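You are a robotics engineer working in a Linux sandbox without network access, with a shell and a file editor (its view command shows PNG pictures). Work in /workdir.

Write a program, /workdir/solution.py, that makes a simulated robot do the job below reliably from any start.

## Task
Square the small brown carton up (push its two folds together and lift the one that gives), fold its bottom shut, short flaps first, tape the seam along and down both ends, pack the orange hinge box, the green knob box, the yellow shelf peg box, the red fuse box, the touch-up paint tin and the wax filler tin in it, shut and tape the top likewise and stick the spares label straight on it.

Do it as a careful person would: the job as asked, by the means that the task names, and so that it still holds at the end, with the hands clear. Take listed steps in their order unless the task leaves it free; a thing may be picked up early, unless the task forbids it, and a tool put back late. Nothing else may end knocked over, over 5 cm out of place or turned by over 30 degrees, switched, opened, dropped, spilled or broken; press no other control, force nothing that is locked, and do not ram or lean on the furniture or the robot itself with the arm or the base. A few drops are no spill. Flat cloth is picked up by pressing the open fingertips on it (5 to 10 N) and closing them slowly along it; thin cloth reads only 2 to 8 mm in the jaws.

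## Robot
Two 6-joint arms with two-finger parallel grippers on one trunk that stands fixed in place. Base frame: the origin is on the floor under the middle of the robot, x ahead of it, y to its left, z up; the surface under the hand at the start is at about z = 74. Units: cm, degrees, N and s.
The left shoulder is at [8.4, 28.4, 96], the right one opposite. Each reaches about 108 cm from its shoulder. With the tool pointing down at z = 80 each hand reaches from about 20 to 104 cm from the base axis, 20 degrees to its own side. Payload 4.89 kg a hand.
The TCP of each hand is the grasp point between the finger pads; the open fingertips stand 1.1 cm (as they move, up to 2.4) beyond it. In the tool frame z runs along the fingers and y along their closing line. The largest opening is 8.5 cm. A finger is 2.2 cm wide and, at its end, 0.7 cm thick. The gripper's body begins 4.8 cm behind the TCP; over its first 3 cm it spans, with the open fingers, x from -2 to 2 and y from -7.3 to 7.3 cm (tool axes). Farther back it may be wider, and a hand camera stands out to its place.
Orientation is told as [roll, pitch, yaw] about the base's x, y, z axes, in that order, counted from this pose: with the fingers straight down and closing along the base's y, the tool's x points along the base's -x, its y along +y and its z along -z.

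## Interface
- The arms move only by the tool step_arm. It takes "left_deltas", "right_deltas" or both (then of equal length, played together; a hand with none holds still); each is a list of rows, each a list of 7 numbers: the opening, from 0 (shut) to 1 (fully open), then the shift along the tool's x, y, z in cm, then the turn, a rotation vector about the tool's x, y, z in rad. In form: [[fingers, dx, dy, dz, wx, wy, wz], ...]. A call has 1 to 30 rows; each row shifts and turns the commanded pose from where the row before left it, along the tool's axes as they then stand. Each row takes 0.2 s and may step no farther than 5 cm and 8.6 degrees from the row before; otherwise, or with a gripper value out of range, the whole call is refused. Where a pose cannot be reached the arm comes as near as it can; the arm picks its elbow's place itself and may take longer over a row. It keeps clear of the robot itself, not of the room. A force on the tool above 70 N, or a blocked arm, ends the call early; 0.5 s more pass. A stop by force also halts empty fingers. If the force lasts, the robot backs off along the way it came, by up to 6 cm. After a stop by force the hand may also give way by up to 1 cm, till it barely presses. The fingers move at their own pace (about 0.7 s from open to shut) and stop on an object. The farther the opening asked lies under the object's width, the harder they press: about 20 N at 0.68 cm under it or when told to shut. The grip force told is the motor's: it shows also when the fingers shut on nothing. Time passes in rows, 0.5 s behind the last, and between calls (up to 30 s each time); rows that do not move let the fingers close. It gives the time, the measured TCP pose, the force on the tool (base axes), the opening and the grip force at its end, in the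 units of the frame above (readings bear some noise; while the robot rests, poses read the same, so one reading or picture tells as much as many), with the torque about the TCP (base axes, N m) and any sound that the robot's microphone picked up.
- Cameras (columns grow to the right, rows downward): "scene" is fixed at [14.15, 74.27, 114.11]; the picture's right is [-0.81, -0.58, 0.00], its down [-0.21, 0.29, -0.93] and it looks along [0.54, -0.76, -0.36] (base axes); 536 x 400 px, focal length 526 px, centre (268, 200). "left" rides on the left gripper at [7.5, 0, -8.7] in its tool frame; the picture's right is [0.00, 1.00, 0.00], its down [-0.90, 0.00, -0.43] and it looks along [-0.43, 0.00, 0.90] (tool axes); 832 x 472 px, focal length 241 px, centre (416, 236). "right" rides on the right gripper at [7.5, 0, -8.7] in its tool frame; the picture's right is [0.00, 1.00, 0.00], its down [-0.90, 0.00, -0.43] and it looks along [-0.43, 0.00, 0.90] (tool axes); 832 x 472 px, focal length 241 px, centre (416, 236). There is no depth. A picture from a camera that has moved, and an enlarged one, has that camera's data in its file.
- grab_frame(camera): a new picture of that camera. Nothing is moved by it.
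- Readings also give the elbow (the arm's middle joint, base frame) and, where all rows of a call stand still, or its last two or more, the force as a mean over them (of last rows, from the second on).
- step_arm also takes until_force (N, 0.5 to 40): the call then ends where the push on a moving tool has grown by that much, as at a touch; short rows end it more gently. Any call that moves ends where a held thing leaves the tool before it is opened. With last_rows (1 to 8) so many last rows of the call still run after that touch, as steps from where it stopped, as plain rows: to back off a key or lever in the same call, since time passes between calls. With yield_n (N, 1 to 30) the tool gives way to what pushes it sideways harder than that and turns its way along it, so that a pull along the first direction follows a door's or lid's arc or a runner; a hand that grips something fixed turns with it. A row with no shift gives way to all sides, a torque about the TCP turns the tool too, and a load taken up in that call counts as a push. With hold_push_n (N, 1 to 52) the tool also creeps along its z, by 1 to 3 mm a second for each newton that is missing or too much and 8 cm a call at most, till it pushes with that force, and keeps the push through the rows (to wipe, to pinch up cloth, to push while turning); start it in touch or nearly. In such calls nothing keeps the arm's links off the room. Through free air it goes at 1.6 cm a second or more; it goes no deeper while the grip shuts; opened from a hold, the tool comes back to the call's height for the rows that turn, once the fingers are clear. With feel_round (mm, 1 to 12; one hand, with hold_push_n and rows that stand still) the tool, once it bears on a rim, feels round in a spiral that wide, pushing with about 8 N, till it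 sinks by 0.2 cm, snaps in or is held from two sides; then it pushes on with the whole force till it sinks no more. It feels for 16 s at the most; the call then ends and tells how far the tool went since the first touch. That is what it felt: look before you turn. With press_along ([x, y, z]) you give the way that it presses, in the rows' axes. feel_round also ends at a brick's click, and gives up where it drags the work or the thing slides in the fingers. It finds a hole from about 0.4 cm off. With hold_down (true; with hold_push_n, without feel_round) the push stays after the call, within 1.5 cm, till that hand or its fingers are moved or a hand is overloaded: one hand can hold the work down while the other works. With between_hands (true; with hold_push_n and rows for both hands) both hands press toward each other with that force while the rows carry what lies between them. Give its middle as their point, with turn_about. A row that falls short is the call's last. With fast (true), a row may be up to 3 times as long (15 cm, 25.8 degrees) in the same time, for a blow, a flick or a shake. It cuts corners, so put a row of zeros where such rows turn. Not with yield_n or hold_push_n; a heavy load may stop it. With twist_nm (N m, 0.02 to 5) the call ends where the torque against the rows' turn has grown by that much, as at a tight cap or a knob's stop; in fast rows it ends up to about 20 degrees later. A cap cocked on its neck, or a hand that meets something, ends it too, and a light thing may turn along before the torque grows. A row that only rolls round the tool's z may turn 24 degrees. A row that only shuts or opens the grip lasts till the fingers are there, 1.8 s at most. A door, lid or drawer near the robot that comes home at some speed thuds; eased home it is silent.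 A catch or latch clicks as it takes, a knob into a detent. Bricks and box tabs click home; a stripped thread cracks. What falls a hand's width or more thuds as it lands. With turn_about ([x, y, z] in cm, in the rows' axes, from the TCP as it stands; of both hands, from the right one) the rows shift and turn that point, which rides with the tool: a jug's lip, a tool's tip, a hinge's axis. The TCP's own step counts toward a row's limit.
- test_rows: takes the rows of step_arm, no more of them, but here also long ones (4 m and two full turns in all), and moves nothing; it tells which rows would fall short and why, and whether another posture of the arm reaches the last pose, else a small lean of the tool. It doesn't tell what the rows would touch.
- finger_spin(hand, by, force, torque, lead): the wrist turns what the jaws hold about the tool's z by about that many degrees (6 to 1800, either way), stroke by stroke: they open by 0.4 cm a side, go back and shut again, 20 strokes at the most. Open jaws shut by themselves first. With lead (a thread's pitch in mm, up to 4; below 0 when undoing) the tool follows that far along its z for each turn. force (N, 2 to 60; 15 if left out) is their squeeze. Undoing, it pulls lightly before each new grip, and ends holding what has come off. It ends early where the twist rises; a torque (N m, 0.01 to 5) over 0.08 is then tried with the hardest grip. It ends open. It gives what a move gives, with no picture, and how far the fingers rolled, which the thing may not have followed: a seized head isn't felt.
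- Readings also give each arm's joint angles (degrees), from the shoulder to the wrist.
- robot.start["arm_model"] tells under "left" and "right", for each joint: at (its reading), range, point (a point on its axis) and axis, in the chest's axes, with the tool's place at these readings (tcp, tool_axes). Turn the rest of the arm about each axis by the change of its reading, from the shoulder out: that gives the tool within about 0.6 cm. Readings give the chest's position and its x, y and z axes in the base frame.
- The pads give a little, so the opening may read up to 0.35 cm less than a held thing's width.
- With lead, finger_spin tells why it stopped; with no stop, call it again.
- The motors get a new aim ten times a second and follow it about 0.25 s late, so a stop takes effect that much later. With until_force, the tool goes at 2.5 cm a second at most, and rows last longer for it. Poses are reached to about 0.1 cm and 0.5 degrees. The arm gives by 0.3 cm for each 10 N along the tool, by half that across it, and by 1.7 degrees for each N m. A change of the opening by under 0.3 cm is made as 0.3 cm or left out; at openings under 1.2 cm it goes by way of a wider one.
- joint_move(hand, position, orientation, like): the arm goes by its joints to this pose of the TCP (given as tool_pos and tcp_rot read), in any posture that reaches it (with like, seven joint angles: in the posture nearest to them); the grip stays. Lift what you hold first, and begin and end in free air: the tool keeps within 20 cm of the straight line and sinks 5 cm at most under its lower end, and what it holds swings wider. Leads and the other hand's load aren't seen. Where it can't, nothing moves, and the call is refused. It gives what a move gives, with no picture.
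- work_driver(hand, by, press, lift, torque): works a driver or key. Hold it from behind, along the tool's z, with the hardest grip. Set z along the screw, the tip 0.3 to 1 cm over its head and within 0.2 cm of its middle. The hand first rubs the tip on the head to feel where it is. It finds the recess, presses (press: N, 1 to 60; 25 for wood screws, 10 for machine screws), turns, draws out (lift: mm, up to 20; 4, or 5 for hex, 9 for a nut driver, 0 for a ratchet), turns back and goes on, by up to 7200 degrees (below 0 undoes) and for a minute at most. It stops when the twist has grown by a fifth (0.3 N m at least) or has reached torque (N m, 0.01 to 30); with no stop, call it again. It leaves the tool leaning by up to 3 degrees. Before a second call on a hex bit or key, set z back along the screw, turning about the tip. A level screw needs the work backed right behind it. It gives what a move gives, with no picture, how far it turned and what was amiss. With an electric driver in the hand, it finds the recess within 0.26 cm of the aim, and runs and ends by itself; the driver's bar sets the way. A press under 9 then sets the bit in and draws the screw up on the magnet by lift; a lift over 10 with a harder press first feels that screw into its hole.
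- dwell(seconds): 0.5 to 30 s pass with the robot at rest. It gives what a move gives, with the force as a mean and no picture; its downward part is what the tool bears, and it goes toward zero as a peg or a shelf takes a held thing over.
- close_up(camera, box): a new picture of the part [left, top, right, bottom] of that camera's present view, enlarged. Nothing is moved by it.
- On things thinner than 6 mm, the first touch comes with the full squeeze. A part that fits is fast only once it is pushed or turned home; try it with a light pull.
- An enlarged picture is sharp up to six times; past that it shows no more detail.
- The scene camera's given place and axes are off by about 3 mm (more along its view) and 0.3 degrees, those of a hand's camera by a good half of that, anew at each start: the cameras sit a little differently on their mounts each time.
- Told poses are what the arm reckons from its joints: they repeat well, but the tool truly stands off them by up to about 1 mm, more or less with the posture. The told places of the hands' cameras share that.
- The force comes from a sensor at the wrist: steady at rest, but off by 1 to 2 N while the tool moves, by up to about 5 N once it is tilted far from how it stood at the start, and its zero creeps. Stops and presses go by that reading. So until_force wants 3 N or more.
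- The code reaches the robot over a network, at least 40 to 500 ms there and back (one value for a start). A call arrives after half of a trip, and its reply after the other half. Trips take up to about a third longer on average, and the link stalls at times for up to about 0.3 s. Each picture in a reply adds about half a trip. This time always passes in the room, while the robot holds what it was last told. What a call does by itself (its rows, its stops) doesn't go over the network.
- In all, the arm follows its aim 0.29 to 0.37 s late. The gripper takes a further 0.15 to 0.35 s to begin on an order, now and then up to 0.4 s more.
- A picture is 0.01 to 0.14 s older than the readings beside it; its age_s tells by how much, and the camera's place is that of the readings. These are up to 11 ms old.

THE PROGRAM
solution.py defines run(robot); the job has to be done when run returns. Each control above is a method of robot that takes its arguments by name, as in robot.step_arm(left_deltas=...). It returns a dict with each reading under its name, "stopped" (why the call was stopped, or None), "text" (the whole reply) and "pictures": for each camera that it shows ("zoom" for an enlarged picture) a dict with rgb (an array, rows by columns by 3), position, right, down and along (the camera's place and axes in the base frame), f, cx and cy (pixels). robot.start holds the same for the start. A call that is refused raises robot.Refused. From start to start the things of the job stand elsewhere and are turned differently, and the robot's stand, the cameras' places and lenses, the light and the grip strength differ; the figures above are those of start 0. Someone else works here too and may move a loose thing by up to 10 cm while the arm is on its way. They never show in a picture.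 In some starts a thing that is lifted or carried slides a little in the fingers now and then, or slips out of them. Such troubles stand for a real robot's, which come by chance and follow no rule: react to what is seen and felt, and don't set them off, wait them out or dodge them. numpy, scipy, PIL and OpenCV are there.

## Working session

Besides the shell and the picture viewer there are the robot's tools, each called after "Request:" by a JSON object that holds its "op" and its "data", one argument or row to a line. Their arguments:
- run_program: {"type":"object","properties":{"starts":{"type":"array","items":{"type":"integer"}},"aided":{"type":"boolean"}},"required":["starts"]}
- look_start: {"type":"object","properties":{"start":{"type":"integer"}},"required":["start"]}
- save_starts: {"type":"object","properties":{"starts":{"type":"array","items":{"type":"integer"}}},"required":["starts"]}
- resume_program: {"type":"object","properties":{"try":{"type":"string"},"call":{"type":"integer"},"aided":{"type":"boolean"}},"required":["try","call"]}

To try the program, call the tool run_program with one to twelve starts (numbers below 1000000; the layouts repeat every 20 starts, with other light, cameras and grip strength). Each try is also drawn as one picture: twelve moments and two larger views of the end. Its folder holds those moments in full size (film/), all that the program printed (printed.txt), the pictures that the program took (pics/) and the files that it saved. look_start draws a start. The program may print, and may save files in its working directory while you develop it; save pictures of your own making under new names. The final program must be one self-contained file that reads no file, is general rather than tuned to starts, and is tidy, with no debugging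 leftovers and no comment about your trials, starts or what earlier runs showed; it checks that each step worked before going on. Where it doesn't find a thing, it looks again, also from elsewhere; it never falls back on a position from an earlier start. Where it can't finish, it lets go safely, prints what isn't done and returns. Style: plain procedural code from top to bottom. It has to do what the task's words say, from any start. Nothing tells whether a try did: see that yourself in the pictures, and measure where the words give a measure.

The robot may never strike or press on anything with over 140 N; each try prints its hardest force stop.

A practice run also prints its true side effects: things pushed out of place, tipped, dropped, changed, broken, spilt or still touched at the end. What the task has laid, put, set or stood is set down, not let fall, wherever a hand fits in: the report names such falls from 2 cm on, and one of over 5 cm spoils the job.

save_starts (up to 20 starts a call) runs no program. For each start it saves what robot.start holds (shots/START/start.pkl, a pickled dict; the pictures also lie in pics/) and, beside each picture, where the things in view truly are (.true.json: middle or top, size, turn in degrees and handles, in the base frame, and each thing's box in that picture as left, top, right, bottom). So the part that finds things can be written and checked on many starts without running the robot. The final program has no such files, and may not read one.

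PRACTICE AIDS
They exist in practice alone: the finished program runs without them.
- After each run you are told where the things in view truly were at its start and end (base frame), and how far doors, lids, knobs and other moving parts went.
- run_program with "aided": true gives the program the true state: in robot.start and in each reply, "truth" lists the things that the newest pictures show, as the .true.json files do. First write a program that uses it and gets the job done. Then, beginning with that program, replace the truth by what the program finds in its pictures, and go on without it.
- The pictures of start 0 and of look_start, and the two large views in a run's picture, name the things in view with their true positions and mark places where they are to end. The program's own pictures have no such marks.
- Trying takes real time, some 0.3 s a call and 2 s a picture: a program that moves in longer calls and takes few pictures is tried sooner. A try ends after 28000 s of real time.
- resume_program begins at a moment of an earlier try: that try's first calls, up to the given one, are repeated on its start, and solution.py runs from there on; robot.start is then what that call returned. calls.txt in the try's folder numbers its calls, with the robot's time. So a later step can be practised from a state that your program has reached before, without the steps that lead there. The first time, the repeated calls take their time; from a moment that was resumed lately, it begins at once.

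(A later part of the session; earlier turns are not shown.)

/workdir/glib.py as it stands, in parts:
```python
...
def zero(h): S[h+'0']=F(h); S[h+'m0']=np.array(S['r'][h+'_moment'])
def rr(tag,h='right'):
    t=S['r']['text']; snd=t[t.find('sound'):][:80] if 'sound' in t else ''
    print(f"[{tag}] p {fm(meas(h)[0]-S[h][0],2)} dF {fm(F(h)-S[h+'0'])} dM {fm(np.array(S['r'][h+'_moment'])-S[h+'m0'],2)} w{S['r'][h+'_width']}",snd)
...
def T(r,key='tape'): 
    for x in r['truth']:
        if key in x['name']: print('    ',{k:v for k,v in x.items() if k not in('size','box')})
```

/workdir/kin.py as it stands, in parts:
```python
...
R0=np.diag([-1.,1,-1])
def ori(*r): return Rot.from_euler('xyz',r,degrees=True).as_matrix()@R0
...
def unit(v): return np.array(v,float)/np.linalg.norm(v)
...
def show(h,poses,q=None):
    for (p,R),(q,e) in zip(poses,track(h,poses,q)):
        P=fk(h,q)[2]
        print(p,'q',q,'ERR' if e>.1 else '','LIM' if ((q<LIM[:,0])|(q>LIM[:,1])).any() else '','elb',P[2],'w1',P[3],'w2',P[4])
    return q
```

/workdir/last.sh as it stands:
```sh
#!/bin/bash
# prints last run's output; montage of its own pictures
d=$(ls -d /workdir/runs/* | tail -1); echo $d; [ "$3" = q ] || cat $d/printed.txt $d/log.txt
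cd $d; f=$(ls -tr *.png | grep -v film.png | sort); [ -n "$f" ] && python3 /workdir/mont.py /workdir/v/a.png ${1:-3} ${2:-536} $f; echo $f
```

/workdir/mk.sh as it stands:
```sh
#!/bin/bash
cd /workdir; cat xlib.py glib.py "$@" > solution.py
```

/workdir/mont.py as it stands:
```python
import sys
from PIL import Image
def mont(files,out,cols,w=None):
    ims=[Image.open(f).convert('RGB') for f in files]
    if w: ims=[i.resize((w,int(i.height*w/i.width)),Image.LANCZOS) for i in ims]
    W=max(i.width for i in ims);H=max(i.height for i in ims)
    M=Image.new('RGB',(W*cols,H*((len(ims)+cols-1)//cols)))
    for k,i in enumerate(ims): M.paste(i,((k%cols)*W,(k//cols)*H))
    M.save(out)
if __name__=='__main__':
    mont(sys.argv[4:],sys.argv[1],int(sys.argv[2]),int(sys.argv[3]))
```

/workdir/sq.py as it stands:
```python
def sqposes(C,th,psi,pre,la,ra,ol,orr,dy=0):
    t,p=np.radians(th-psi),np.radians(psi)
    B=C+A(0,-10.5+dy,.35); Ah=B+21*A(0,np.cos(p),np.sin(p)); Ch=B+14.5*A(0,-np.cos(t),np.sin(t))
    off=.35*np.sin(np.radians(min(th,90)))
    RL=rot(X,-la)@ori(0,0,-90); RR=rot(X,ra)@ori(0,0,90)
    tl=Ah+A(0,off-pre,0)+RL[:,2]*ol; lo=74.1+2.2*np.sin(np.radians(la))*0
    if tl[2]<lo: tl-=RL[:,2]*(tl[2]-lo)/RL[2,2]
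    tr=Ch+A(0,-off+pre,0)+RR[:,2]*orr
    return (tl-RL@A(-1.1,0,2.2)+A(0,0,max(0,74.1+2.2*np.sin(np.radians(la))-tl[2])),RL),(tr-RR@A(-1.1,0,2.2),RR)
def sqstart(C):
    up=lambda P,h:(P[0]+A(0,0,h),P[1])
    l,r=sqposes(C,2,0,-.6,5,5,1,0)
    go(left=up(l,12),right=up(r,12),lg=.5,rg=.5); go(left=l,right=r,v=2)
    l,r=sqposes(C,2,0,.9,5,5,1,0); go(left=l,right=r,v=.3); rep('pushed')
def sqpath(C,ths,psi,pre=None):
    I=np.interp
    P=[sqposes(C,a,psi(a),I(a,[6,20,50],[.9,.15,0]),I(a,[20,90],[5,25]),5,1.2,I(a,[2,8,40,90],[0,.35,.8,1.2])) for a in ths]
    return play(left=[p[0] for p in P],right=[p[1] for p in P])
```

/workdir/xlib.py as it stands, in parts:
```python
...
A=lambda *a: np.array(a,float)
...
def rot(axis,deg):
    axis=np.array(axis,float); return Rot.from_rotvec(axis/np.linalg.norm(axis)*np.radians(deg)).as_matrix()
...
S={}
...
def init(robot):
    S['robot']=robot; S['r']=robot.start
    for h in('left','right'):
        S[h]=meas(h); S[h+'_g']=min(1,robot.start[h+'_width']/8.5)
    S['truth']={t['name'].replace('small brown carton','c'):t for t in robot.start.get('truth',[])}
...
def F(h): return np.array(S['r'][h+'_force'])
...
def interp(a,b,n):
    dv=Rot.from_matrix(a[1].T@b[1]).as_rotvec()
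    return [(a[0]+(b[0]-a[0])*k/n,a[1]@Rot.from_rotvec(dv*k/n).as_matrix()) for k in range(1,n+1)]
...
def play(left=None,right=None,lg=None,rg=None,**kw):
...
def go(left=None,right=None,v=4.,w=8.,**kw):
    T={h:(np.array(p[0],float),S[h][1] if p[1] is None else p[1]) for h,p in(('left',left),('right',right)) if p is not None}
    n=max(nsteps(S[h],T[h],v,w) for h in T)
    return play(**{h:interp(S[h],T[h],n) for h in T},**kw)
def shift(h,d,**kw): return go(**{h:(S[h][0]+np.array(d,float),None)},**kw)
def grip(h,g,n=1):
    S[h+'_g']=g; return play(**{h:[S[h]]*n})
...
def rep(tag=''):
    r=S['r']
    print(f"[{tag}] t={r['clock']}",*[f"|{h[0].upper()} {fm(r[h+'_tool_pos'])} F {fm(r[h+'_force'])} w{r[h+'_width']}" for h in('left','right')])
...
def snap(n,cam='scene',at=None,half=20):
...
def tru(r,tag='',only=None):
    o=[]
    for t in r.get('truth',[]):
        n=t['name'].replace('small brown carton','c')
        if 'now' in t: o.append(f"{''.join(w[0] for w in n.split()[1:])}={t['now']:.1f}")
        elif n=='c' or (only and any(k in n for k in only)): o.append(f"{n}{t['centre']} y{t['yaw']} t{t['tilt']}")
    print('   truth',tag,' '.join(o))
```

```bash
cd /workdir && cat >> sq.py <<'EOF'
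def square(C):
    sqstart(C)
    psi=lambda a:np.interp(a,[45,90,120,150],[0,20,40,62])
    sqpath(C,list(np.arange(2.5,8,.5))+list(np.arange(8,20,1.5))+list(np.arange(20,137.6,2.5)),psi); rep('over')
    psi2=lambda a:np.interp(a,[95,137.5],[0,psi(137.5)])
    for a,b in[(137.5,115),(115,100),(100,85)]:
        ths=np.linspace(a,b,8)[1:]
        if sqpath(C,ths,psi2)['stopped']: sqpath(C,[b],psi2)
        rep(b)
    go(left=(S['left'][0]+A(0,2,3),None),right=(S['right'][0]+A(0,-2,3),None),v=1)
def sidepose(P,n,al,lam=30):
    """tip edge at P on a wall with outward normal n; al = lean within the wall plane toward e (n x z .. signed by caller)"""
    d=al*np.cos(np.radians(lam))+n*np.sin(np.radians(lam)); z=-d; x=unit(n-z*(z@n)); R=np.column_stack([x,np.cross(z,x),z])
    return P-R@A(-1.1,0,2.2),R
def turn(M,a,span,grab,z1,lift,al0=-60,sign=1,to=None,yaw=0):
    """rotate the carton (middle M) 90 deg about a (pointing to the left hand)"""
    def poses(k,c,gap,yw=0):
        Q=rot(Z,yw)@rot(a,sign*90*k); al=Q@rot(a,al0)@Z; n=Q@a
        return [sidepose(c+Q@grab+s*n*(span/2+gap),s*n,al) for s in(1,-1)]
    def run(L,**kw): return play(left=[p[0] for p in L],right=[p[1] for p in L],**kw)
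    l,r=poses(0,M+A(0,0,14),4); go(left=l,right=r,lg=.5,rg=.5)
    l,r=poses(0,M,1.5); go(left=l,right=r); zero('left'); zero('right')
    l,r=poses(0,M,-.35); go(left=l,right=r,v=.4); rr('sq L','left'); rr('sq R')
    to=M if to is None else to
    path=[poses(0,M+A(0,0,h),-.35) for h in np.linspace(0,1.5,4)[1:]]
    for k in np.linspace(0,1,19)[1:]:
        c=M+(to-M)*k; c[2]=lift(k)+1.5; path.append(poses(k,c,-.35,yaw*k))
    run(path); rep('turned')
    c[2]=z1-.1; l,r=poses(1,c,-.35,yaw); go(left=l,right=r,v=.4); rep('down')
    l,r=poses(1,c,2,yaw); 
    if go(left=l,right=r,v=.6)['stopped']: go(left=l,right=r,v=.6)
    l,r=poses(1,c+A(0,0,14),5,yaw); go(left=l,right=r)
EOF
cat > e6.py <<'EOF'
def run(robot):
    init(robot)
    C=A(71.95,0.1,74)
    square(C)
    tru(snap('a0',at=C+A(0,0,12)))
    c=S['truth']['c']['centre']; M=A(c[0],c[1]-.6,81.6)
    lift=lambda k:74+7.6*np.cos(k*np.pi/2)+12.45*np.sin(k*np.pi/2)
    turn(M,Y,21.7,A(0,0,2),86.45,lift,to=M+A(-2,-4,0))
    r=snap('a1',at=C+A(0,0,12)); tru(r); T(r,'carton')
EOF
./mk.sh sq.py e6.py
```

```text
(no output)
```

Request:
{"op": "run_program", "data": {
  "starts": [3],
  "aided": true
}}

```text
start 3: the program ran to its end; ended at 50 s after 20 calls; force stops 0; side effects: none; picture: runs/021_start3/film.png
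truly, at the start (base frame, cm): small brown carton middle [71.9, 0.1, 74.2], turned -90.0 degrees; orange hinge box middle [73.1, 18.4, 75.8], turned 17.0 degrees; small brown carton inside top [67.5, 0.1, 81.6], turned -90.0 degrees; green knob box middle [68.4, 28.8, 75.8], turned -98.0 degrees; yellow shelf peg box middle [85.2, 32.7, 75.3], turned -114.0 degrees; red fuse box middle [63.9, 18.2, 75.4], turned -167.0 degrees; touch-up paint tin middle [84.5, 16.4, 76.0], turned -20.0 degrees; wax filler tin middle [97.4, 32.5, 75.2], turned 23.0 degrees; spares label middle [89.5, -52.2, 81.5], turned -51.0 degrees; blue tape gun middle [76.5, -35.8, 76.9], turned -1.0 degrees; small brown carton right bottom flap middle [63.7, -17.7, 74.4], turned to -0.0 degrees (shut 90.0, open 0.0); small brown carton back wall middle [72.0, -14.4, 75.1], turned to 178.0 degrees (shut 90.0, open 0.0); small brown carton back bottom flap middle [63.3, -14.5, 75.1], turned to 0.0 degrees (shut 90.0, open 0.0); small brown carton back top flap middle [80.8, -14.4, 75.1], turned to 0.0 degrees (shut 90.0, open 0.0); label dispenser middle [90.6, -51.3, 77.7], turned -51.0 degrees; small brown carton front bottom flap middle [63.2, 0.0, 74.2], turned to 0.0 degrees (shut 90.0, open 0.0)
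truly, at the end (base frame, cm): small brown carton middle [71.5, -4.3, 74.2], turned -92.0 degrees; orange hinge box middle [73.1, 18.5, 75.8], turned 16.0 degrees; green knob box middle [68.4, 28.8, 75.8], turned -98.0 degrees; yellow shelf peg box middle [85.2, 32.7, 75.3], turned -114.0 degrees; red fuse box middle [63.9, 18.2, 75.4], turned -167.0 degrees; touch-up paint tin middle [84.5, 16.4, 76.0], turned -20.0 degrees; wax filler tin middle [97.4, 32.5, 75.2], turned 23.0 degrees; spares label middle [89.5, -52.2, 81.5], turned -51.0 degrees; small brown carton back wall middle [71.4, -7.2, 88.8], turned to 101.4 degrees (shut 90.0, open 0.0); small brown carton right wall middle [71.1, -16.4, 81.4], turned to 78.6 degrees (shut 90.0, open 0.0); small brown carton back top flap middle [80.2, -7.5, 88.8], turned to 0.1 degrees (shut 90.0, open 0.0); small brown carton left wall middle [71.9, 4.9, 81.5], turned to 78.6 degrees (shut 90.0, open 0.0); small brown carton right top flap middle [79.5, -16.7, 81.4], turned to 0.3 degrees (shut 90.0, open 0.0); small brown carton back bottom flap middle [62.7, -6.8, 88.8], turned to 0.1 degrees (shut 90.0, open 0.0); small brown carton left top flap middle [80.2, 4.6, 81.5], turned to 0.0 degrees (shut 90.0, open 0.0); small brown carton right bottom flap middle [62.7, -16.1, 81.4], turned to -0.0 degrees (shut 90.0, open 0.0)
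truly, parts that move: small brown carton right bottom flap turns from 90 (shut) to 0 (open) degrees: -0 at the start, -0 to -0 on the way, -0 at the end; small brown carton back wall turns from 90 (shut) to 0 (open) degrees: 178 at the start, 45 to 178 on the way, 101.4 at the end; small brown carton back bottom flap turns from 90 (shut) to 0 (open) degrees: 0 at the start, 0 to 0.1 on the way, 0.1 at the end; small brown carton back top flap turns from 90 (shut) to 0 (open) degrees: 0 at the start, 0 to 0.1 on the way, 0.1 at the end; small brown carton front bottom flap turns from 90 (shut) to 0 (open) degrees: 0 at the start, 0 to 0 on the way, 0 at the end; small brown carton left wall turns from 90 (shut) to 0 (open) degrees: 2 at the start, 2 to 135 on the way, 78.6 at the end; small brown carton left top flap turns from 90 (shut) to 0 (open) degrees: 0 at the start, 0 to 0 on the way, 0 at the end; small brown carton left bottom flap turns from 90 (shut) to 0 (open) degrees: 0 at the start, 0 to 0 on the way, 0 at the end
```

```bash
cd /workdir && ./last.sh 3 500; tail -3 $(ls -d runs/* | tail -1)/calls.txt
```

```text
/workdir/runs/021_start3
[pushed] t=7.0 |L 72.1,11.8,76.4 F 0.8,24.6,0.9 w4.26 |R 72.0,-26.1,77.0 F -0.5,-24.6,0.2 w4.26
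[over] t=22.8 |L 72.0,4.6,91.9 F 0.3,16.1,5.7 w4.33 |R 72.0,-13.7,90.6 F -3.4,-13.8,17.9 w4.41
[115] t=25.0 |L 72.0,10.5,83.8 F 0.4,3.8,0.9 w4.29 |R 72.0,-11.8,90.8 F -2.7,-1.2,22.0 w4.45
[100] t=27.2 |L 71.9,12.5,77.2 F -0.2,7.9,0.2 w4.26 |R 72.0,-11.1,90.9 F -2.5,-5.1,21.6 w4.45
[85] t=29.4 |L 71.8,12.7,76.7 F 0.8,1.0,-0.6 w4.26 |R 72.0,-13.1,90.8 F -2.8,-2.0,20.0 w4.41
   stopped: stopped in row 4 (right hand): the held thing left the tool; the comma
   truth  c[72.1, 0.1, 74.2] y-90.0 t0 lw=78.6 lbf=0.0 ltf=0.0 rw=78.6 bw=101.4 rbf=-0.0 rtf=-0.0
[sq L] p -0.01,0.36,0.03 dF 0.3,9.1,0.1 dM 0.22,-0.01,-0.03 w4.29 
[sq R] p -0.06,-0.37,2.00 dF -1.0,0.1,-1.1 dM 0.05,-0.11,0.24 w6.19 
[turned] t=43.5 |L 72.8,8.1,89.1 F -0.7,3.1,-1.1 w4.26 |R 72.8,-17.1,89.0 F 1.5,-3.9,0.9 w4.26
[down] t=45.1 |L 72.9,8.2,87.5 F -1.6,6.5,0.4 w4.29 |R 72.9,-17.2,87.6 F 1.8,-7.2,3.8 w4.29
   truth  c[71.5, -4.3, 74.2] y-92.0 t0 bw=101.4 rw=78.6 btf=0.1 lw=78.6 rtf=0.3 bbf=0.1 ltf=0.0
     {'name': 'small brown carton', 'centre': [71.5, -4.3, 74.2], 'yaw': -92.0, 'tilt': 0, 'foot_top_z': [74.0, 74.3]}
     {'name': 'small brown carton inside', 'top': [67.1, -4.2, 81.6], 'yaw': -92.0}
     {'name': 'small brown carton back wall', 'centre': [71.4, -7.2, 88.8], 'moves': 'turns', 'axis': [-1.0, 0.04, 0.0], 'pivot': [71.0, -17.6, 88.6], 'now': 101.4, 'shut_open': [90.0, 0.0]}
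     {'name': 'small brown carton right wall', 'centre': [71.1, -16.4, 81.4], 'moves': 'turns', 'axis': [-1.0, 0.04, 0.0], 'pivot': [71.2, -14.8, 74.3], 'now': 78.6, 'shut_open': [90.0, 0.0]}
     {'name': 'small brown carton back top flap', 'centre': [80.2, -7.5, 88.8], 'handles': [[83.0, -7.6, 88.8]], 'moves': 'turns', 'axis': [0.04, 1.0, 0.0], 'pivot': [76.5, -7.3, 88.8], 'now': 0.1, 'shut_open': [90.0, 0.0]}
     {'name': 'small brown carton left wall', 'centre': [71.9, 4.9, 81.5], 'moves': 'turns', 'axis': [-1.0, 0.04, 0.0], 'pivot': [71.8, 3.3, 88.6], 'now': 78.6, 'shut_open': [90.0, 0.0]}
     {'name': 'small brown carton right top flap', 'centre': [79.5, -16.7, 81.4], 'handles': [[82.3, -16.8, 81.4]], 'moves': 'turns', 'axis': [-0.01, -0.2, 0.98], 'pivot': [75.8, -16.6, 81.4], 'now': 0.3, 'shut_open': [90.0, 0.0]}
     {'name': 'small brown carton back bottom flap', 'centre': [62.7, -6.8, 88.8], 'handles': [[59.7, -10.1, 88.8]], 'moves': 'turns', 'axis': [-0.04, -1.0, 0.0], 'pivot': [66.4, -7.0, 88.8], 'now': 0.1, 'shut_open': [90.0, 0.0]}
     {'name': 'small brown carton left top flap', 'centre': [80.2, 4.6, 81.5], 'handles': [[83.1, 4.5, 81.5]], 'moves': 'turns', 'axis': [0.01, 0.2, -0.98], 'pivot': [76.6, 4.8, 81.5], 'now': 0.0, 'shut_open': [90.0, 0.0]}
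a0.png a1.png
18 47.6 s step_arm
19 49.2 s step_arm
20 49.3 s close_up
```

View /workdir/v/a.png

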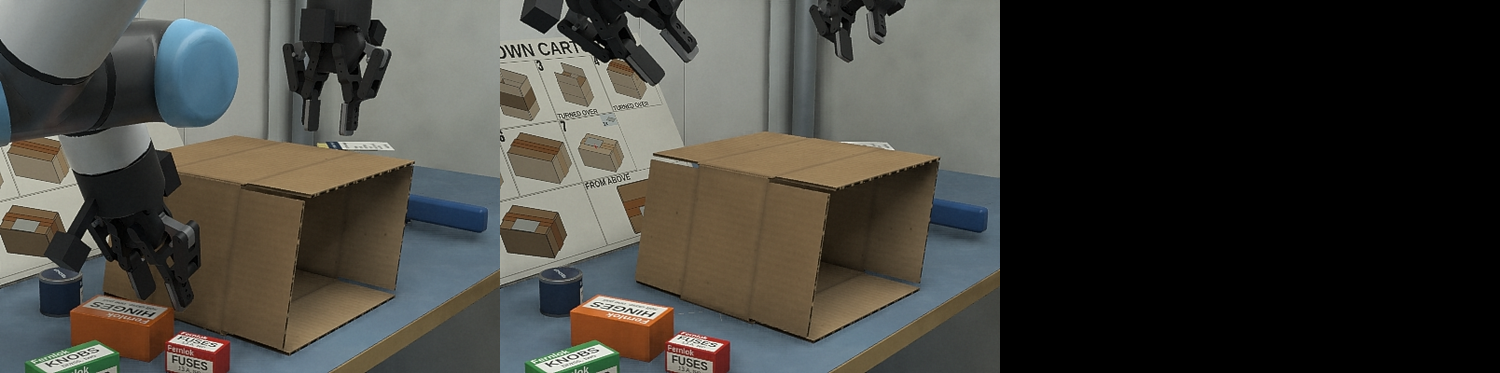

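```bash
cd /workdir && python3 - <<'EOF'
s=open('sq.py').read()
s=s.replace("tr=Ch+A(0,-off+pre,0)+RR[:,2]*orr","tr=Ch+A(0,pre,0)+RR[:,2]*orr")
s=s.replace("I(a,[2,8,40,90],[0,.35,.8,1.2])","I(a,[2,8,40,90],[0,.2,.4,.5])")
a=s.index("def square(C):"); b=s.index("def sidepose")
s=s[:a]+'''def square(C,hold=0):
    sqstart(C)
    psi=lambda a:np.interp(a,[45,90,120,150],[0,20,40,62])
    sqpath(C,list(np.arange(2.5,8,.5))+list(np.arange(8,20,1.5))+list(np.arange(20,60.1,2.5)),psi); rep('60')
    sqpath(C,np.arange(62.5,100.1,2.5),psi); rep('100')
    sqpath(C,np.arange(102.5,135.1,2.5),psi); rep('over'); tru(snap(None,at=C+A(0,0,12)))
    if hold: S['robot'].dwell(seconds=hold)
    psi2=lambda a:np.interp(a,[95,135],[0,psi(135)])
    for a,b in[(135,110),(110,92)]:
        ths=np.linspace(a,b,10)[1:]
        if sqpath(C,ths,psi2)['stopped']: sqpath(C,[b],psi2)
        rep(b)
    tru(snap(None,at=C+A(0,0,12)))
    l,r=(S['left'][0]+A(0,1,3),None),(S['right'][0]+A(0,-2,3),None)
    if go(left=l,right=r,v=.5)['stopped']: go(left=l,right=r,v=1)
'''+s[b:]
open('sq.py','w').write(s)
EOF
cat > e6.py <<'EOF'
def run(robot):
    init(robot)
    C=A(71.95,0.1,74)
    square(C,0)
    tru(snap('a0',at=C+A(0,0,12)))
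    robot.dwell(seconds=20)
    tru(snap(None,at=C+A(0,0,12)))
    go(left=(S['left'][0]+A(0,3,16),None),right=(S['right'][0]+A(0,-5,8),None))
    T_=S['truth']; M=(np.array(T_['c left wall']['centre'])+T_['c right wall']['centre'])/2
    lift=lambda k:74+7.6*np.cos(k*np.pi/2)+12.45*np.sin(k*np.pi/2)
    turn(M,Y,21.7,A(0,0,2),86.45,lift,to=M+A(-2,-4,0))
    r=snap('a1',at=C+A(0,0,12)); tru(r)
EOF
sed -i "s/go(left=l,right=r); zero('left'); zero('right')/go(left=l,right=r); rep('beside'); snap('t0',at=M); zero('left'); zero('right')/; s/run(path); rep('turned')/run(path[:12]); snap('t1',at=M); run(path[12:]); rep('turned'); snap('t2',at=M)/" sq.py
./mk.sh sq.py e6.py
```

```text
(no output)
```

Request:
{"op": "run_program", "data": {
  "starts": [3],
  "aided": true
}}

```text
start 3: the program ran to its end; ended at 73 s after 29 calls; force stops 0; side effects: none; picture: runs/022_start3/film.png
truly, at the start (base frame, cm): small brown carton middle [71.9, 0.1, 74.2], turned -90.0 degrees; orange hinge box middle [73.1, 18.4, 75.8], turned 17.0 degrees; small brown carton inside top [67.5, 0.1, 81.6], turned -90.0 degrees; green knob box middle [68.4, 28.8, 75.8], turned -98.0 degrees; yellow shelf peg box middle [85.2, 32.7, 75.3], turned -114.0 degrees; red fuse box middle [63.9, 18.2, 75.4], turned -167.0 degrees; touch-up paint tin middle [84.5, 16.4, 76.0], turned -20.0 degrees; wax filler tin middle [97.4, 32.5, 75.2], turned 23.0 degrees; spares label middle [89.5, -52.2, 81.5], turned -51.0 degrees; blue tape gun middle [76.5, -35.8, 76.9], turned -1.0 degrees; small brown carton right bottom flap middle [63.7, -17.7, 74.4], turned to -0.0 degrees (shut 90.0, open 0.0); small brown carton back wall middle [72.0, -14.4, 75.1], turned to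 178.0 degrees (shut 90.0, open 0.0); small brown carton back bottom flap middle [63.3, -14.5, 75.1], turned to 0.0 degrees (shut 90.0, open 0.0); small brown carton back top flap middle [80.8, -14.4, 75.1], turned to 0.0 degrees (shut 90.0, open 0.0); label dispenser middle [90.6, -51.3, 77.7], turned -51.0 degrees; small brown carton front bottom flap middle [63.2, 0.0, 74.2], turned to 0.0 degrees (shut 90.0, open 0.0)
truly, at the end (base frame, cm): small brown carton middle [62.5, -5.4, 86.4], turned -90.0 degrees; orange hinge box middle [73.1, 18.4, 75.8], turned 17.0 degrees; small brown carton inside top [70.0, -5.3, 90.9], turned -90.0 degrees; green knob box middle [68.4, 28.8, 75.8], turned -98.0 degrees; yellow shelf peg box middle [85.2, 32.7, 75.3], turned -114.0 degrees; red fuse box middle [63.9, 18.2, 75.4], turned -167.0 degrees; touch-up paint tin middle [84.5, 16.4, 76.0], turned -20.0 degrees; wax filler tin middle [97.4, 32.5, 75.2], turned 23.0 degrees; small brown carton right bottom flap middle [70.0, -16.1, 94.8], turned to -0.0 degrees (shut 90.0, open 0.0); small brown carton left bottom flap middle [69.9, 5.3, 94.8], turned to 0.0 degrees (shut 90.0, open 0.0); small brown carton right wall middle [70.0, -16.1, 86.4], turned to 89.1 degrees (shut 90.0, open 0.0); small brown carton left wall middle [69.9, 5.3, 86.4], turned to 89.1 degrees (shut 90.0, open 0.0); small brown carton back bottom flap middle [77.4, -5.5, 95.2], turned to 0.0 degrees (shut 90.0, open 0.0); small brown carton front bottom flap middle [62.6, -5.4, 95.2], turned to 0.1 degrees (shut 90.0, open 0.0); small brown carton back wall middle [77.4, -5.5, 86.4], turned to 90.9 degrees (shut 90.0, open 0.0); small brown carton right top flap middle [70.0, -16.1, 78.0], turned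 to -0.0 degrees (shut 90.0, open 0.0)
truly, parts that move: small brown carton right bottom flap turns from 90 (shut) to 0 (open) degrees: -0 at the start, -0 to -0 on the way, -0 at the end; small brown carton back wall turns from 90 (shut) to 0 (open) degrees: 178 at the start, 45 to 178 on the way, 90.9 at the end; small brown carton back bottom flap turns from 90 (shut) to 0 (open) degrees: 0 at the start, 0 to 0 on the way, 0 at the end; small brown carton back top flap turns from 90 (shut) to 0 (open) degrees: 0 at the start, 0 to 0 on the way, 0 at the end; small brown carton front bottom flap turns from 90 (shut) to 0 (open) degrees: 0 at the start, 0 to 0.1 on the way, 0.1 at the end; small brown carton left wall turns from 90 (shut) to 0 (open) degrees: 2 at the start, 2 to 135 on the way, 89.1 at the end; small brown carton left top flap turns from 90 (shut) to 0 (open) degrees: 0 at the start, 0 to 0 on the way, 0 at the end; small brown carton left bottom flap turns from 90 (shut) to 0 (open) degrees: 0 at the start, 0 to 0 on the way, 0 at the end
```

```bash
cd /workdir && ./last.sh 3 500; tail -1 $(ls -d runs/* | tail -1)/calls.txt
```

```text
/workdir/runs/022_start3
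[pushed] t=7.0 |L 72.0,11.8,76.4 F 0.9,25.1,0.9 w4.26 |R 72.0,-26.1,77.0 F -0.2,-24.4,0.1 w4.26
[60] t=15.8 |L 72.0,12.4,77.5 F 0.1,7.7,-1.9 w4.26 |R 72.0,-20.5,87.9 F -1.7,-6.9,5.7 w4.26
[100] t=19.8 |L 72.0,10.4,84.4 F 0.5,8.1,1.1 w4.29 |R 72.0,-15.8,90.3 F -1.3,-4.9,10.0 w4.29
[over] t=23.4 |L 72.0,5.0,91.5 F 0.0,13.5,5.6 w4.29 |R 72.0,-13.4,90.7 F -1.3,-8.0,7.0 w4.29
   truth  c[72.1, -3.8, 82.1] y-90.0 t49 lw=135.0 rw=135.0 bw=45.0 ltf=0.0 lbf=0.0 rbf=-0.0 rtf=-0.0
[110] t=26.5 |L 72.0,11.3,81.9 F 0.0,4.8,0.8 w4.26 |R 72.0,-11.5,90.9 F -1.0,-4.1,10.0 w4.29
[92] t=29.1 |L 71.9,12.8,76.6 F 0.3,1.9,-0.5 w4.26 |R 72.0,-11.0,90.9 F -0.5,-1.2,9.5 w4.29
   truth  c[72.1, -0.2, 74.8] y-90.0 t3 lw=97.7 rw=97.7 lbf=0.0 ltf=0.0 bw=82.3 rbf=-0.0 rtf=-0.0
   truth  c[72.1, -0.2, 74.2] y-90.0 t0 lw=80.0 lbf=0.0 ltf=0.0 bw=100.0 rw=80.0 bbf=0.0 btf=0.0
   truth  c[72.1, -0.2, 74.2] y-90.0 t0 lw=80.0 lbf=0.0 ltf=0.0 bw=100.0 rw=80.0 bbf=0.0 btf=0.0
[beside] t=59.1 |L 70.9,12.9,84.2 F -0.5,-0.7,-0.2 w4.26 |R 70.8,-15.8,84.2 F -1.8,1.6,0.2 w4.22
[sq L] p -0.03,0.30,0.12 dF -0.3,11.2,1.1 dM 0.12,0.06,-0.05 w4.29 
[sq R] p 0.03,-0.34,0.20 dF 0.5,-9.6,3.4 dM 0.12,0.01,-0.09 w4.29 
[turned] t=67.6 |L 72.8,7.5,89.1 F -0.3,12.4,-0.7 w4.29 |R 72.8,-18.3,89.1 F 0.9,-13.8,0.6 w4.29
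[down] t=69.6 |L 72.8,7.5,87.6 F -0.2,12.6,0.6 w4.29 |R 72.8,-18.2,87.7 F 0.6,-11.9,5.7 w4.29
   truth  c[62.5, -5.4, 86.4] y-90.0 t90 rbf=-0.0 lbf=0.0 rw=89.1 lw=89.1 bbf=0.0 fbf=0.1 bw=90.9
a0.png a1.png t0.png t1.png t2.png
29 73.0 s close_up
```

View /workdir/v/a.png

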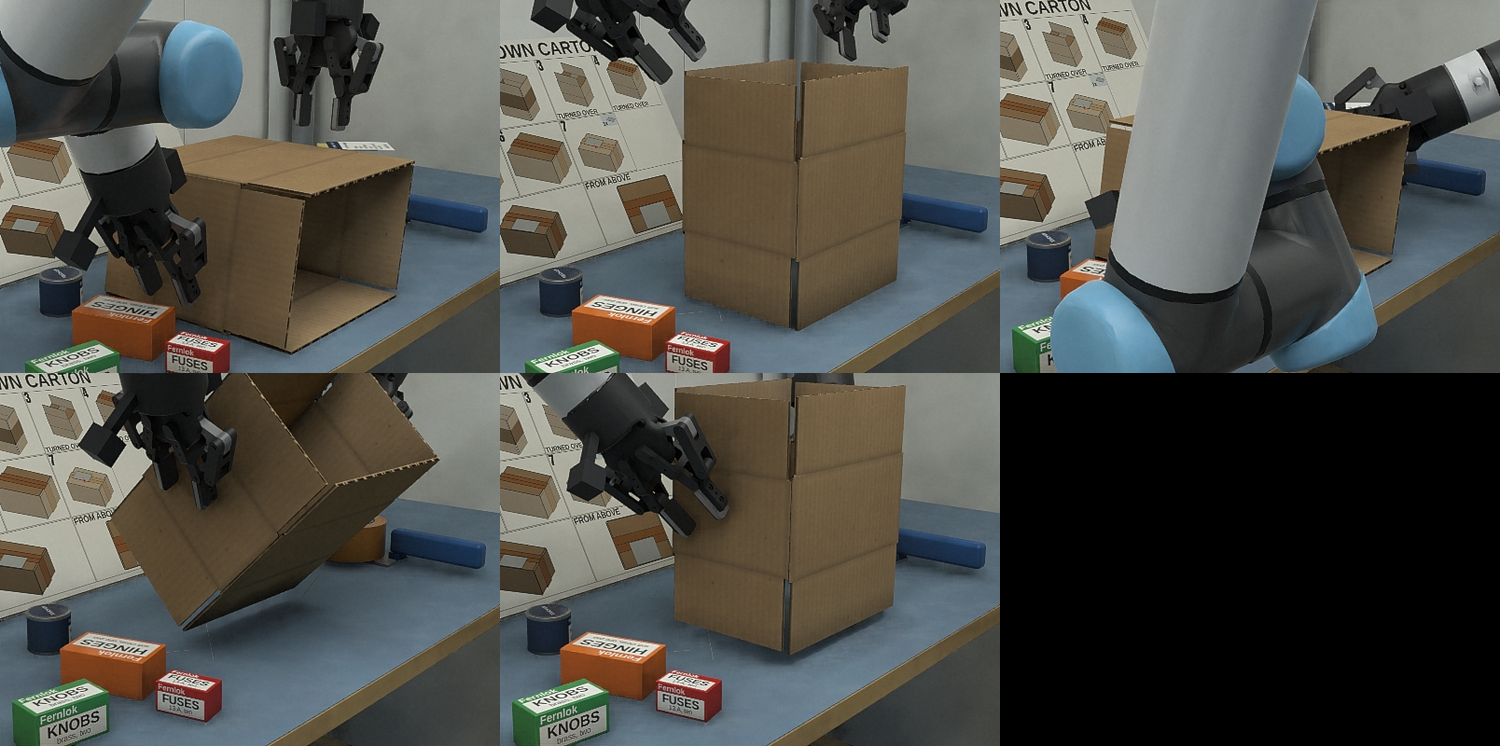

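```bash
cd /workdir
cat >> sq.py <<'EOF'
def flap_pose(H,n,f,rho,R,half=(1.1,.7),tip=2.4):
    """fingertip box against the outer face of a flap hinged at H (outward normal n), folded by f"""
    f=np.radians(f); e=-n*np.sin(f)+Z*np.cos(f); m=n*np.cos(f)+Z*np.sin(f)
    P=H+rho*e+(.35+half[0]*abs(R[:,0]@m)+half[1]*abs(R[:,1]@m))*m
    return P-R[:,2]*tip,R
def leanR(n,lam):
    z=-(Z*np.cos(np.radians(lam))+n*np.sin(np.radians(lam))); x=unit(n-z*(z@n)); return np.column_stack([x,np.cross(z,x),z])
def fold_pair(M,n,half,zh,fmax,rho=4.5,lam=28,tag=''):
    def P(f,out=0,up=0): 
        o=[]
        for s in(1,-1):
            p,R=flap_pose(A(M[0],M[1],zh)+s*n*half,s*n,f,rho,leanR(s*n,lam),tip=2.2); o.append((p+s*n*out+Z*up,R))
        return o
    def run(L,**kw): return play(left=[p[0] for p in L],right=[p[1] for p in L],**kw)
    l,r=P(0,3,6); go(left=l,right=r,lg=.4,rg=.4); l,r=P(0,1); go(left=l,right=r); zero('left'); zero('right')
    f0=0
    for f in [x for x in(30,60,90,115,135) if x<fmax]+[fmax]:
        run([P(x) for x in np.linspace(f0,f,7)]); f0=f; rr(f'L{f}','left'); rr(f'R{f}'); tru(snap(f'{tag}f' if f==fmax else None,at=M+A(0,0,4),half=14))
    run([P(x) for x in np.linspace(fmax,fmax-65,10)])
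    go(left=(S['left'][0]+n*5+Z*8,None),right=(S['right'][0]-n*5+Z*8,None))
    tru(snap(f'{tag}g',at=M+A(0,0,4),half=14))
EOF
cat > e7.py <<'EOF'
def run(robot):
    init(robot)
    M=A(70,-5.4,86.45)
    fold_pair(M,Y,10.5,91.15,135,tag='s')
    # yaw by pinching the near long flap
    go(right=(A(60,-35,108),R0),left=(A(58,5,112),ori(0,0,90)),lg=.5)
    p=A(62.6,-5.4,98.5); R=ori(0,0,-90)
    go(left=(A(55,20,112),ori(0,0,0)));go(left=(p+Z*8,R)); go(left=(p,R)); grip('left',0); rep('pinched')
    play(left=[(M+rot(Z,-a)@(p-M)+Z*.3,rot(Z,-a)@R) for a in np.arange(0,90.1,5)]); rep('yawed')
    shift('left',[0,0,-.3]); grip('left',.4); shift('left',[0,3,10])
    tru(snap('y',at=M+A(0,0,4),half=14))
EOF
./mk.sh sq.py e7.py; python3 - <<'EOF'
from kin import *
M=A(70,-5.4,86.45);p=A(62.6,-5.4,98.5)
for y0 in(-90,90):
  R=ori(0,0,y0); show('left',[(M+rot(Z,-a)@(p-M),rot(Z,-a)@R) for a in (0,45,90)])
EOF
```

```text
[62.6 -5.4 98.5] q [ 29.5  34.8  67.2 102.1  90.  -60.5]   elb [ 26.8  29.4 130.9] w1 [ 60.1  10.6 122.7] w2 [ 53.9  -0.5 122.7]
[64.8 -0.2 98.5] q [  25.    32.7   70.7  103.4   90.  -110. ]   elb [ 26.5  31.7 131.8] w1 [ 61.1  15.6 122.7] w2 [ 55.7   4.1 122.7]
[70.   2.  98.5] q [  21.8   37.3   63.2  100.5   90.  -158.2]   elb [ 29.6  31.8 129.8] w1 [ 65.4  17.5 122.7] w2 [ 60.7   5.7 122.7]
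[62.6 -5.4 98.5] q [ 29.5  34.8  67.2 102.1  90.  119.5]   elb [ 26.8  29.4 130.9] w1 [ 60.1  10.6 122.7] w2 [ 53.9  -0.5 122.7]
[64.8 -0.2 98.5] q [ 25.   32.7  70.7 103.4  90.   70. ]   elb [ 26.5  31.7 131.8] w1 [ 61.1  15.6 122.7] w2 [ 55.7   4.1 122.7]
[70.   2.  98.5] q [ 21.8  37.2  63.2 100.5  90.   21.8]   elb [ 29.6  31.8 129.8] w1 [ 65.4  17.5 122.7] w2 [ 60.7   5.7 122.7]
```

Request:
{"op": "resume_program", "data": {
  "try": "runs/022_start3",
  "call": 29,
  "aided": true
}}

```text
start 3: the program ran to its end; ended at 117 s after 26 calls; force stops 0; side effects: none; picture: runs/023_start3/film.png
truly, at the start (base frame, cm): small brown carton middle [71.9, 0.1, 74.2], turned -90.0 degrees; orange hinge box middle [73.1, 18.4, 75.8], turned 17.0 degrees; small brown carton inside top [67.5, 0.1, 81.6], turned -90.0 degrees; green knob box middle [68.4, 28.8, 75.8], turned -98.0 degrees; yellow shelf peg box middle [85.2, 32.7, 75.3], turned -114.0 degrees; red fuse box middle [63.9, 18.2, 75.4], turned -167.0 degrees; touch-up paint tin middle [84.5, 16.4, 76.0], turned -20.0 degrees; wax filler tin middle [97.4, 32.5, 75.2], turned 23.0 degrees; spares label middle [89.5, -52.2, 81.5], turned -51.0 degrees; blue tape gun middle [76.5, -35.8, 76.9], turned -1.0 degrees; small brown carton right bottom flap middle [63.7, -17.7, 74.4], turned to -0.0 degrees (shut 90.0, open 0.0); small brown carton back wall middle [72.0, -14.4, 75.1], turned to 178.0 degrees (shut 90.0, open 0.0); small brown carton back bottom flap middle [63.3, -14.5, 75.1], turned to 0.0 degrees (shut 90.0, open 0.0); small brown carton back top flap middle [80.8, -14.4, 75.1], turned to 0.0 degrees (shut 90.0, open 0.0); label dispenser middle [90.6, -51.3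, 77.7], turned -51.0 degrees; small brown carton front bottom flap middle [63.2, 0.0, 74.2], turned to 0.0 degrees (shut 90.0, open 0.0)
truly, at the end (base frame, cm): small brown carton middle [70.2, 1.8, 86.4], turned -180.0 degrees; orange hinge box middle [73.1, 18.4, 75.8], turned 17.0 degrees; green knob box middle [68.4, 28.8, 75.8], turned -98.0 degrees; yellow shelf peg box middle [85.2, 32.7, 75.3], turned -114.0 degrees; red fuse box middle [63.9, 18.2, 75.4], turned -167.0 degrees; touch-up paint tin middle [84.5, 16.4, 76.0], turned -20.0 degrees; wax filler tin middle [97.4, 32.5, 75.2], turned 23.0 degrees; spares label middle [89.5, -52.2, 81.5], turned -51.0 degrees; small brown carton front bottom flap middle [70.2, 1.8, 95.2], turned to 0.1 degrees (shut 90.0, open 0.0); small brown carton left bottom flap middle [77.1, -5.4, 92.5], turned to 67.2 degrees (shut 90.0, open 0.0); small brown carton right bottom flap middle [62.6, -5.7, 92.4], turned to 69.5 degrees (shut 90.0, open 0.0); small brown carton back bottom flap middle [69.5, -13.0, 95.2], turned to 0.0 degrees (shut 90.0, open 0.0); small brown carton left wall middle [80.5, -5.6, 86.4], turned to 87.2 degrees (shut 90.0, open 0.0); small brown carton right wall middle [59.1, -5.6, 86.4], turned to 87.2 degrees (shut 90.0, open 0.0); small brown carton back wall middle [69.5, -13.0, 86.4], turned to 92.8 degrees (shut 90.0, open 0.0); small brown carton front top flap middle [70.2, 1.8, 77.6], turned to 0.8 degrees (shut 90.0, open 0.0)
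truly, parts that move: small brown carton right bottom flap turns from 90 (shut) to 0 (open) degrees: -0 at the start, -0 to 130.5 on the way, 69.5 at the end; small brown carton back wall turns from 90 (shut) to 0 (open) degrees: 178 at the start, 45 to 178 on the way, 92.8 at the end; small brown carton back bottom flap turns from 90 (shut) to 0 (open) degrees: 0 at the start, 0 to 0 on the way, 0 at the end; small brown carton back top flap turns from 90 (shut) to 0 (open) degrees: 0 at the start, 0 to 0.3 on the way, 0.3 at the end; small brown carton front bottom flap turns from 90 (shut) to 0 (open) degrees: 0 at the start, -0.8 to 0.2 on the way, 0.1 at the end; small brown carton left wall turns from 90 (shut) to 0 (open) degrees: 2 at the start, 2 to 135 on the way, 87.2 at the end; small brown carton left top flap turns from 90 (shut) to 0 (open) degrees: 0 at the start, 0 to 0 on the way, 0 at the end; small brown carton left bottom flap turns from 90 (shut) to 0 (open) degrees: 0 at the start, 0 to 126.3 on the way, 67.2 at the end
```

```bash
cd /workdir && ./last.sh 3 500; tail -1 $(ls -d runs/* | tail -1)/calls.txt
```

```text
/workdir/runs/023_start3
[L30] p 0.03,0.10,-0.08 dF -0.2,4.9,-1.4 dM 0.03,0.04,-0.06 w3.5 
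[R30] p -0.01,-0.18,-0.07 dF 0.6,-5.6,-0.3 dM -0.02,0.02,-0.02 w3.46 
   truth  c[62.6, -5.3, 86.4] y-89.0 t90 rbf=27.9 lbf=30.7 rw=89.5 lw=89.5 bbf=0.0 fbf=0.1 bw=90.5
[L60] p 0.06,0.12,0.07 dF -0.5,3.2,2.0 dM 0.08,-0.12,0.06 w3.5 
[R60] p -0.02,-0.13,0.08 dF -0.3,-4.4,1.8 dM 0.04,-0.04,-0.04 w3.46 
   truth  c[62.6, -5.3, 86.4] y-89.0 t90 rbf=57.2 lbf=59.2 lw=89.4 bbf=0.0 fbf=0.1 bw=90.6 ltf=0.0
[L90] p 0.03,0.07,0.23 dF 1.0,2.8,4.0 dM 0.14,0.00,-0.01 w3.5 
[R90] p 0.00,-0.10,0.16 dF 0.2,-3.8,4.5 dM -0.07,-0.01,0.00 w3.46 
   truth  c[62.6, -5.3, 86.4] y-89.0 t90 rbf=84.8 lbf=83.9 rw=89.4 lw=89.4 bbf=0.0 fbf=0.1 bw=90.6
[L115] p 0.03,-0.03,0.19 dF -0.7,0.6,4.3 dM 0.09,-0.10,0.03 w3.5 
[R115] p 0.00,-0.01,0.19 dF -0.2,-1.2,4.7 dM -0.01,-0.02,-0.02 w3.46 
   truth  c[62.5, -5.3, 86.4] y-89.0 t90 lbf=107.7 rbf=109.9 rw=89.4 lw=89.4 bbf=0.0 fbf=0.1 bw=90.6
[L135] p -0.02,-0.08,0.21 dF 0.3,-1.0,4.1 dM 0.09,-0.07,0.01 w3.5 
[R135] p -0.06,0.07,0.10 dF -0.4,0.3,3.6 dM 0.06,-0.02,-0.01 w3.46 
   truth  c[62.5, -5.3, 86.4] y-89.0 t90 lbf=126.3 rbf=130.5 lw=89.4 bbf=0.0 fbf=0.1 bw=90.6 ltf=0.0
   truth  c[62.5, -5.3, 86.4] y-89.0 t90 lbf=67.4 rbf=69.5 bbf=0.0 fbf=0.1 lw=89.2 bw=90.8 ltf=0.0
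[pinched] t=108.4 |L 62.7,-5.4,98.5 F 0.2,0.5,0.2 w0.34 |R 60.0,-35.0,107.9 F -0.2,-0.1,-0.1 w3.38
[yawed] t=113.0 |L 70.0,1.8,98.8 F -1.0,0.3,-0.3 w0.34 |R 60.0,-35.0,107.9 F -0.1,0.0,0.1 w3.38
   truth  c[70.2, 1.8, 86.4] y-180.0 t90 fbf=0.1 lbf=67.2 rbf=69.5 bbf=0.0 lw=87.2 rw=87.2 bw=92.8
sf.png sg.png y.png
55 116.9 s close_up
```

```bash
cd /workdir && cat > e8.py <<'EOF'
def run(robot):
    init(robot)
    M=A(69.85,-5.6,86.45)
    n=Y
    def P(f,out=0,up=0): 
        o=[]
        for s in(1,-1):
            p,R=flap_pose(A(M[0],M[1],91.5)+s*n*7.25,s*n,f,4.5,leanR(s*n,35),tip=2.2); o.append((p+s*n*out+Z*up,R))
        return o
    def run_(L,**kw): return play(left=[p[0] for p in L],right=[p[1] for p in L],**kw)
    l,r=P(0,3,9); go(left=l,right=r,lg=.4,rg=.4); l,r=P(0,1); go(left=l,right=r); zero('left'); zero('right')
    f0=0
    for f in (10,20,30,45,60,75,90,98):
        run_([P(x) for x in np.linspace(f0,f,5)]); f0=f; rr(f'L{f}','left'); rr(f'R{f}'); tru(snap(f'l{f}' if f in(20,45,90) else None,at=M+A(0,0,4),half=12))
        if np.linalg.norm(F('left')-S['left0'])>25: break
    run_([P(x) for x in np.linspace(f,max(0,f-75),10)])
    go(left=(S['left'][0]+n*5+Z*8,None),right=(S['right'][0]-n*5+Z*8,None))
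    tru(snap(f'm',at=M+A(0,0,4),half=12))
EOF
./mk.sh sq.py e8.py
```

```text
(no output)
```

Request:
{"op": "resume_program", "data": {
  "try": "runs/023_start3",
  "call": 55,
  "aided": true
}}

```text
start 3: the program ran to its end; ended at 131 s after 10 calls; force stops 0; side effects: none; picture: runs/024_start3/film.png
truly, at the start (base frame, cm): small brown carton middle [71.9, 0.1, 74.2], turned -90.0 degrees; orange hinge box middle [73.1, 18.4, 75.8], turned 17.0 degrees; small brown carton inside top [67.5, 0.1, 81.6], turned -90.0 degrees; green knob box middle [68.4, 28.8, 75.8], turned -98.0 degrees; yellow shelf peg box middle [85.2, 32.7, 75.3], turned -114.0 degrees; red fuse box middle [63.9, 18.2, 75.4], turned -167.0 degrees; touch-up paint tin middle [84.5, 16.4, 76.0], turned -20.0 degrees; wax filler tin middle [97.4, 32.5, 75.2], turned 23.0 degrees; spares label middle [89.5, -52.2, 81.5], turned -51.0 degrees; blue tape gun middle [76.5, -35.8, 76.9], turned -1.0 degrees; small brown carton right bottom flap middle [63.7, -17.7, 74.4], turned to -0.0 degrees (shut 90.0, open 0.0); small brown carton back wall middle [72.0, -14.4, 75.1], turned to 178.0 degrees (shut 90.0, open 0.0); small brown carton back bottom flap middle [63.3, -14.5, 75.1], turned to 0.0 degrees (shut 90.0, open 0.0); small brown carton back top flap middle [80.8, -14.4, 75.1], turned to 0.0 degrees (shut 90.0, open 0.0); label dispenser middle [90.6, -51.3, 77.7], turned -51.0 degrees; small brown carton front bottom flap middle [63.2, 0.0, 74.2], turned to 0.0 degrees (shut 90.0, open 0.0)
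truly, at the end (base frame, cm): small brown carton middle [69.8, 1.8, 86.4], turned -180.0 degrees; orange hinge box middle [73.1, 18.4, 75.8], turned 17.0 degrees; green knob box middle [68.4, 28.8, 75.8], turned -98.0 degrees; yellow shelf peg box middle [85.2, 32.7, 75.3], turned -114.0 degrees; red fuse box middle [63.9, 18.2, 75.4], turned -167.0 degrees; touch-up paint tin middle [84.5, 16.4, 76.0], turned -20.0 degrees; wax filler tin middle [97.4, 32.5, 75.2], turned 23.0 degrees; small brown carton back bottom flap middle [69.2, -13.0, 95.2], turned to 1.1 degrees (shut 90.0, open 0.0); small brown carton front bottom flap middle [69.8, 1.7, 95.2], turned to 1.1 degrees (shut 90.0, open 0.0); small brown carton back wall middle [69.2, -13.1, 86.4], turned to 92.5 degrees (shut 90.0, open 0.0); small brown carton left bottom flap middle [76.8, -5.5, 92.5], turned to 67.6 degrees (shut 90.0, open 0.0); small brown carton right bottom flap middle [62.3, -5.8, 92.4], turned to 69.4 degrees (shut 90.0, open 0.0); small brown carton left wall middle [80.2, -5.6, 86.4], turned to 87.5 degrees (shut 90.0, open 0.0); small brown carton right wall middle [58.8, -5.7, 86.4], turned to 87.5 degrees (shut 90.0, open 0.0); small brown carton back top flap middle [69.2, -13.1, 77.6], turned to 0.4 degrees (shut 90.0, open 0.0); small brown carton front top flap middle [69.8, 1.7, 77.6], turned to 0.8 degrees (shut 90.0, open 0.0)
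truly, parts that move: small brown carton right bottom flap turns from 90 (shut) to 0 (open) degrees: -0 at the start, -0 to 130.5 on the way, 69.4 at the end; small brown carton back wall turns from 90 (shut) to 0 (open) degrees: 178 at the start, 90.1 to 178 on the way, 92.5 at the end; small brown carton back bottom flap turns from 90 (shut) to 0 (open) degrees: 0 at the start, 0 to 7.8 on the way, 1.1 at the end; small brown carton back top flap turns from 90 (shut) to 0 (open) degrees: 0 at the start, 0 to 0.4 on the way, 0.4 at the end; small brown carton front bottom flap turns from 90 (shut) to 0 (open) degrees: 0 at the start, -0.8 to 7.6 on the way, 1.1 at the end; small brown carton left bottom flap turns from 90 (shut) to 0 (open) degrees: 0 at the start, 0 to 126.3 on the way, 67.6 at the end; small brown carton right wall turns from 90 (shut) to 0 (open) degrees: 89.1 at the start, 87.2 to 89.8 on the way, 87.5 at the end; small brown carton left wall turns from 90 (shut) to 0 (open) degrees: 89.1 at the start, 87.2 to 89.8 on the way, 87.5 at the end
```

```bash
cd /workdir && ./last.sh 4 450; tail -1 $(ls -d runs/* | tail -1)/calls.txt
```

```text
/workdir/runs/024_start3
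[L10] p 0.07,0.28,-0.01 dF -3.0,9.0,-0.3 dM 0.10,-0.03,-0.23 w3.5 
[R10] p 0.19,-0.40,-0.10 dF 2.8,-8.9,-1.2 dM -0.04,-0.03,-0.24 w3.5 
   truth  c[70.2, 1.8, 86.6] y178.0 t90 bbf=7.6 fbf=6.9 bw=90.2 lbf=67.5 rbf=69.7 lw=89.8 rw=89.8 btf=0.4 ftf=0.8
[L20] p 0.08,1.14,0.00 dF -5.4,31.0,0.4 dM 0.39,-0.07,-0.54 w3.53 
[R20] p 0.30,-1.23,-0.02 dF 5.4,-30.8,-0.9 dM -0.30,0.04,-0.30 w3.5 
   truth  c[70.1, 1.7, 86.5] y179.0 t90 bbf=7.8 fbf=7.6 bw=90.1 lbf=67.9 rbf=69.8 lw=89.8 rw=89.8 btf=0.4 ftf=0.8
   stopped: stopped in row 7 (left hand): the held thing left the tool; the comman
   truth  c[69.8, 1.8, 86.4] y-180.0 t90 bbf=1.1 fbf=1.1 bw=92.5 lbf=67.6 rbf=69.4 lw=87.5 rw=87.5 btf=0.4 ftf=0.8
l20.png m.png
65 130.7 s close_up
```

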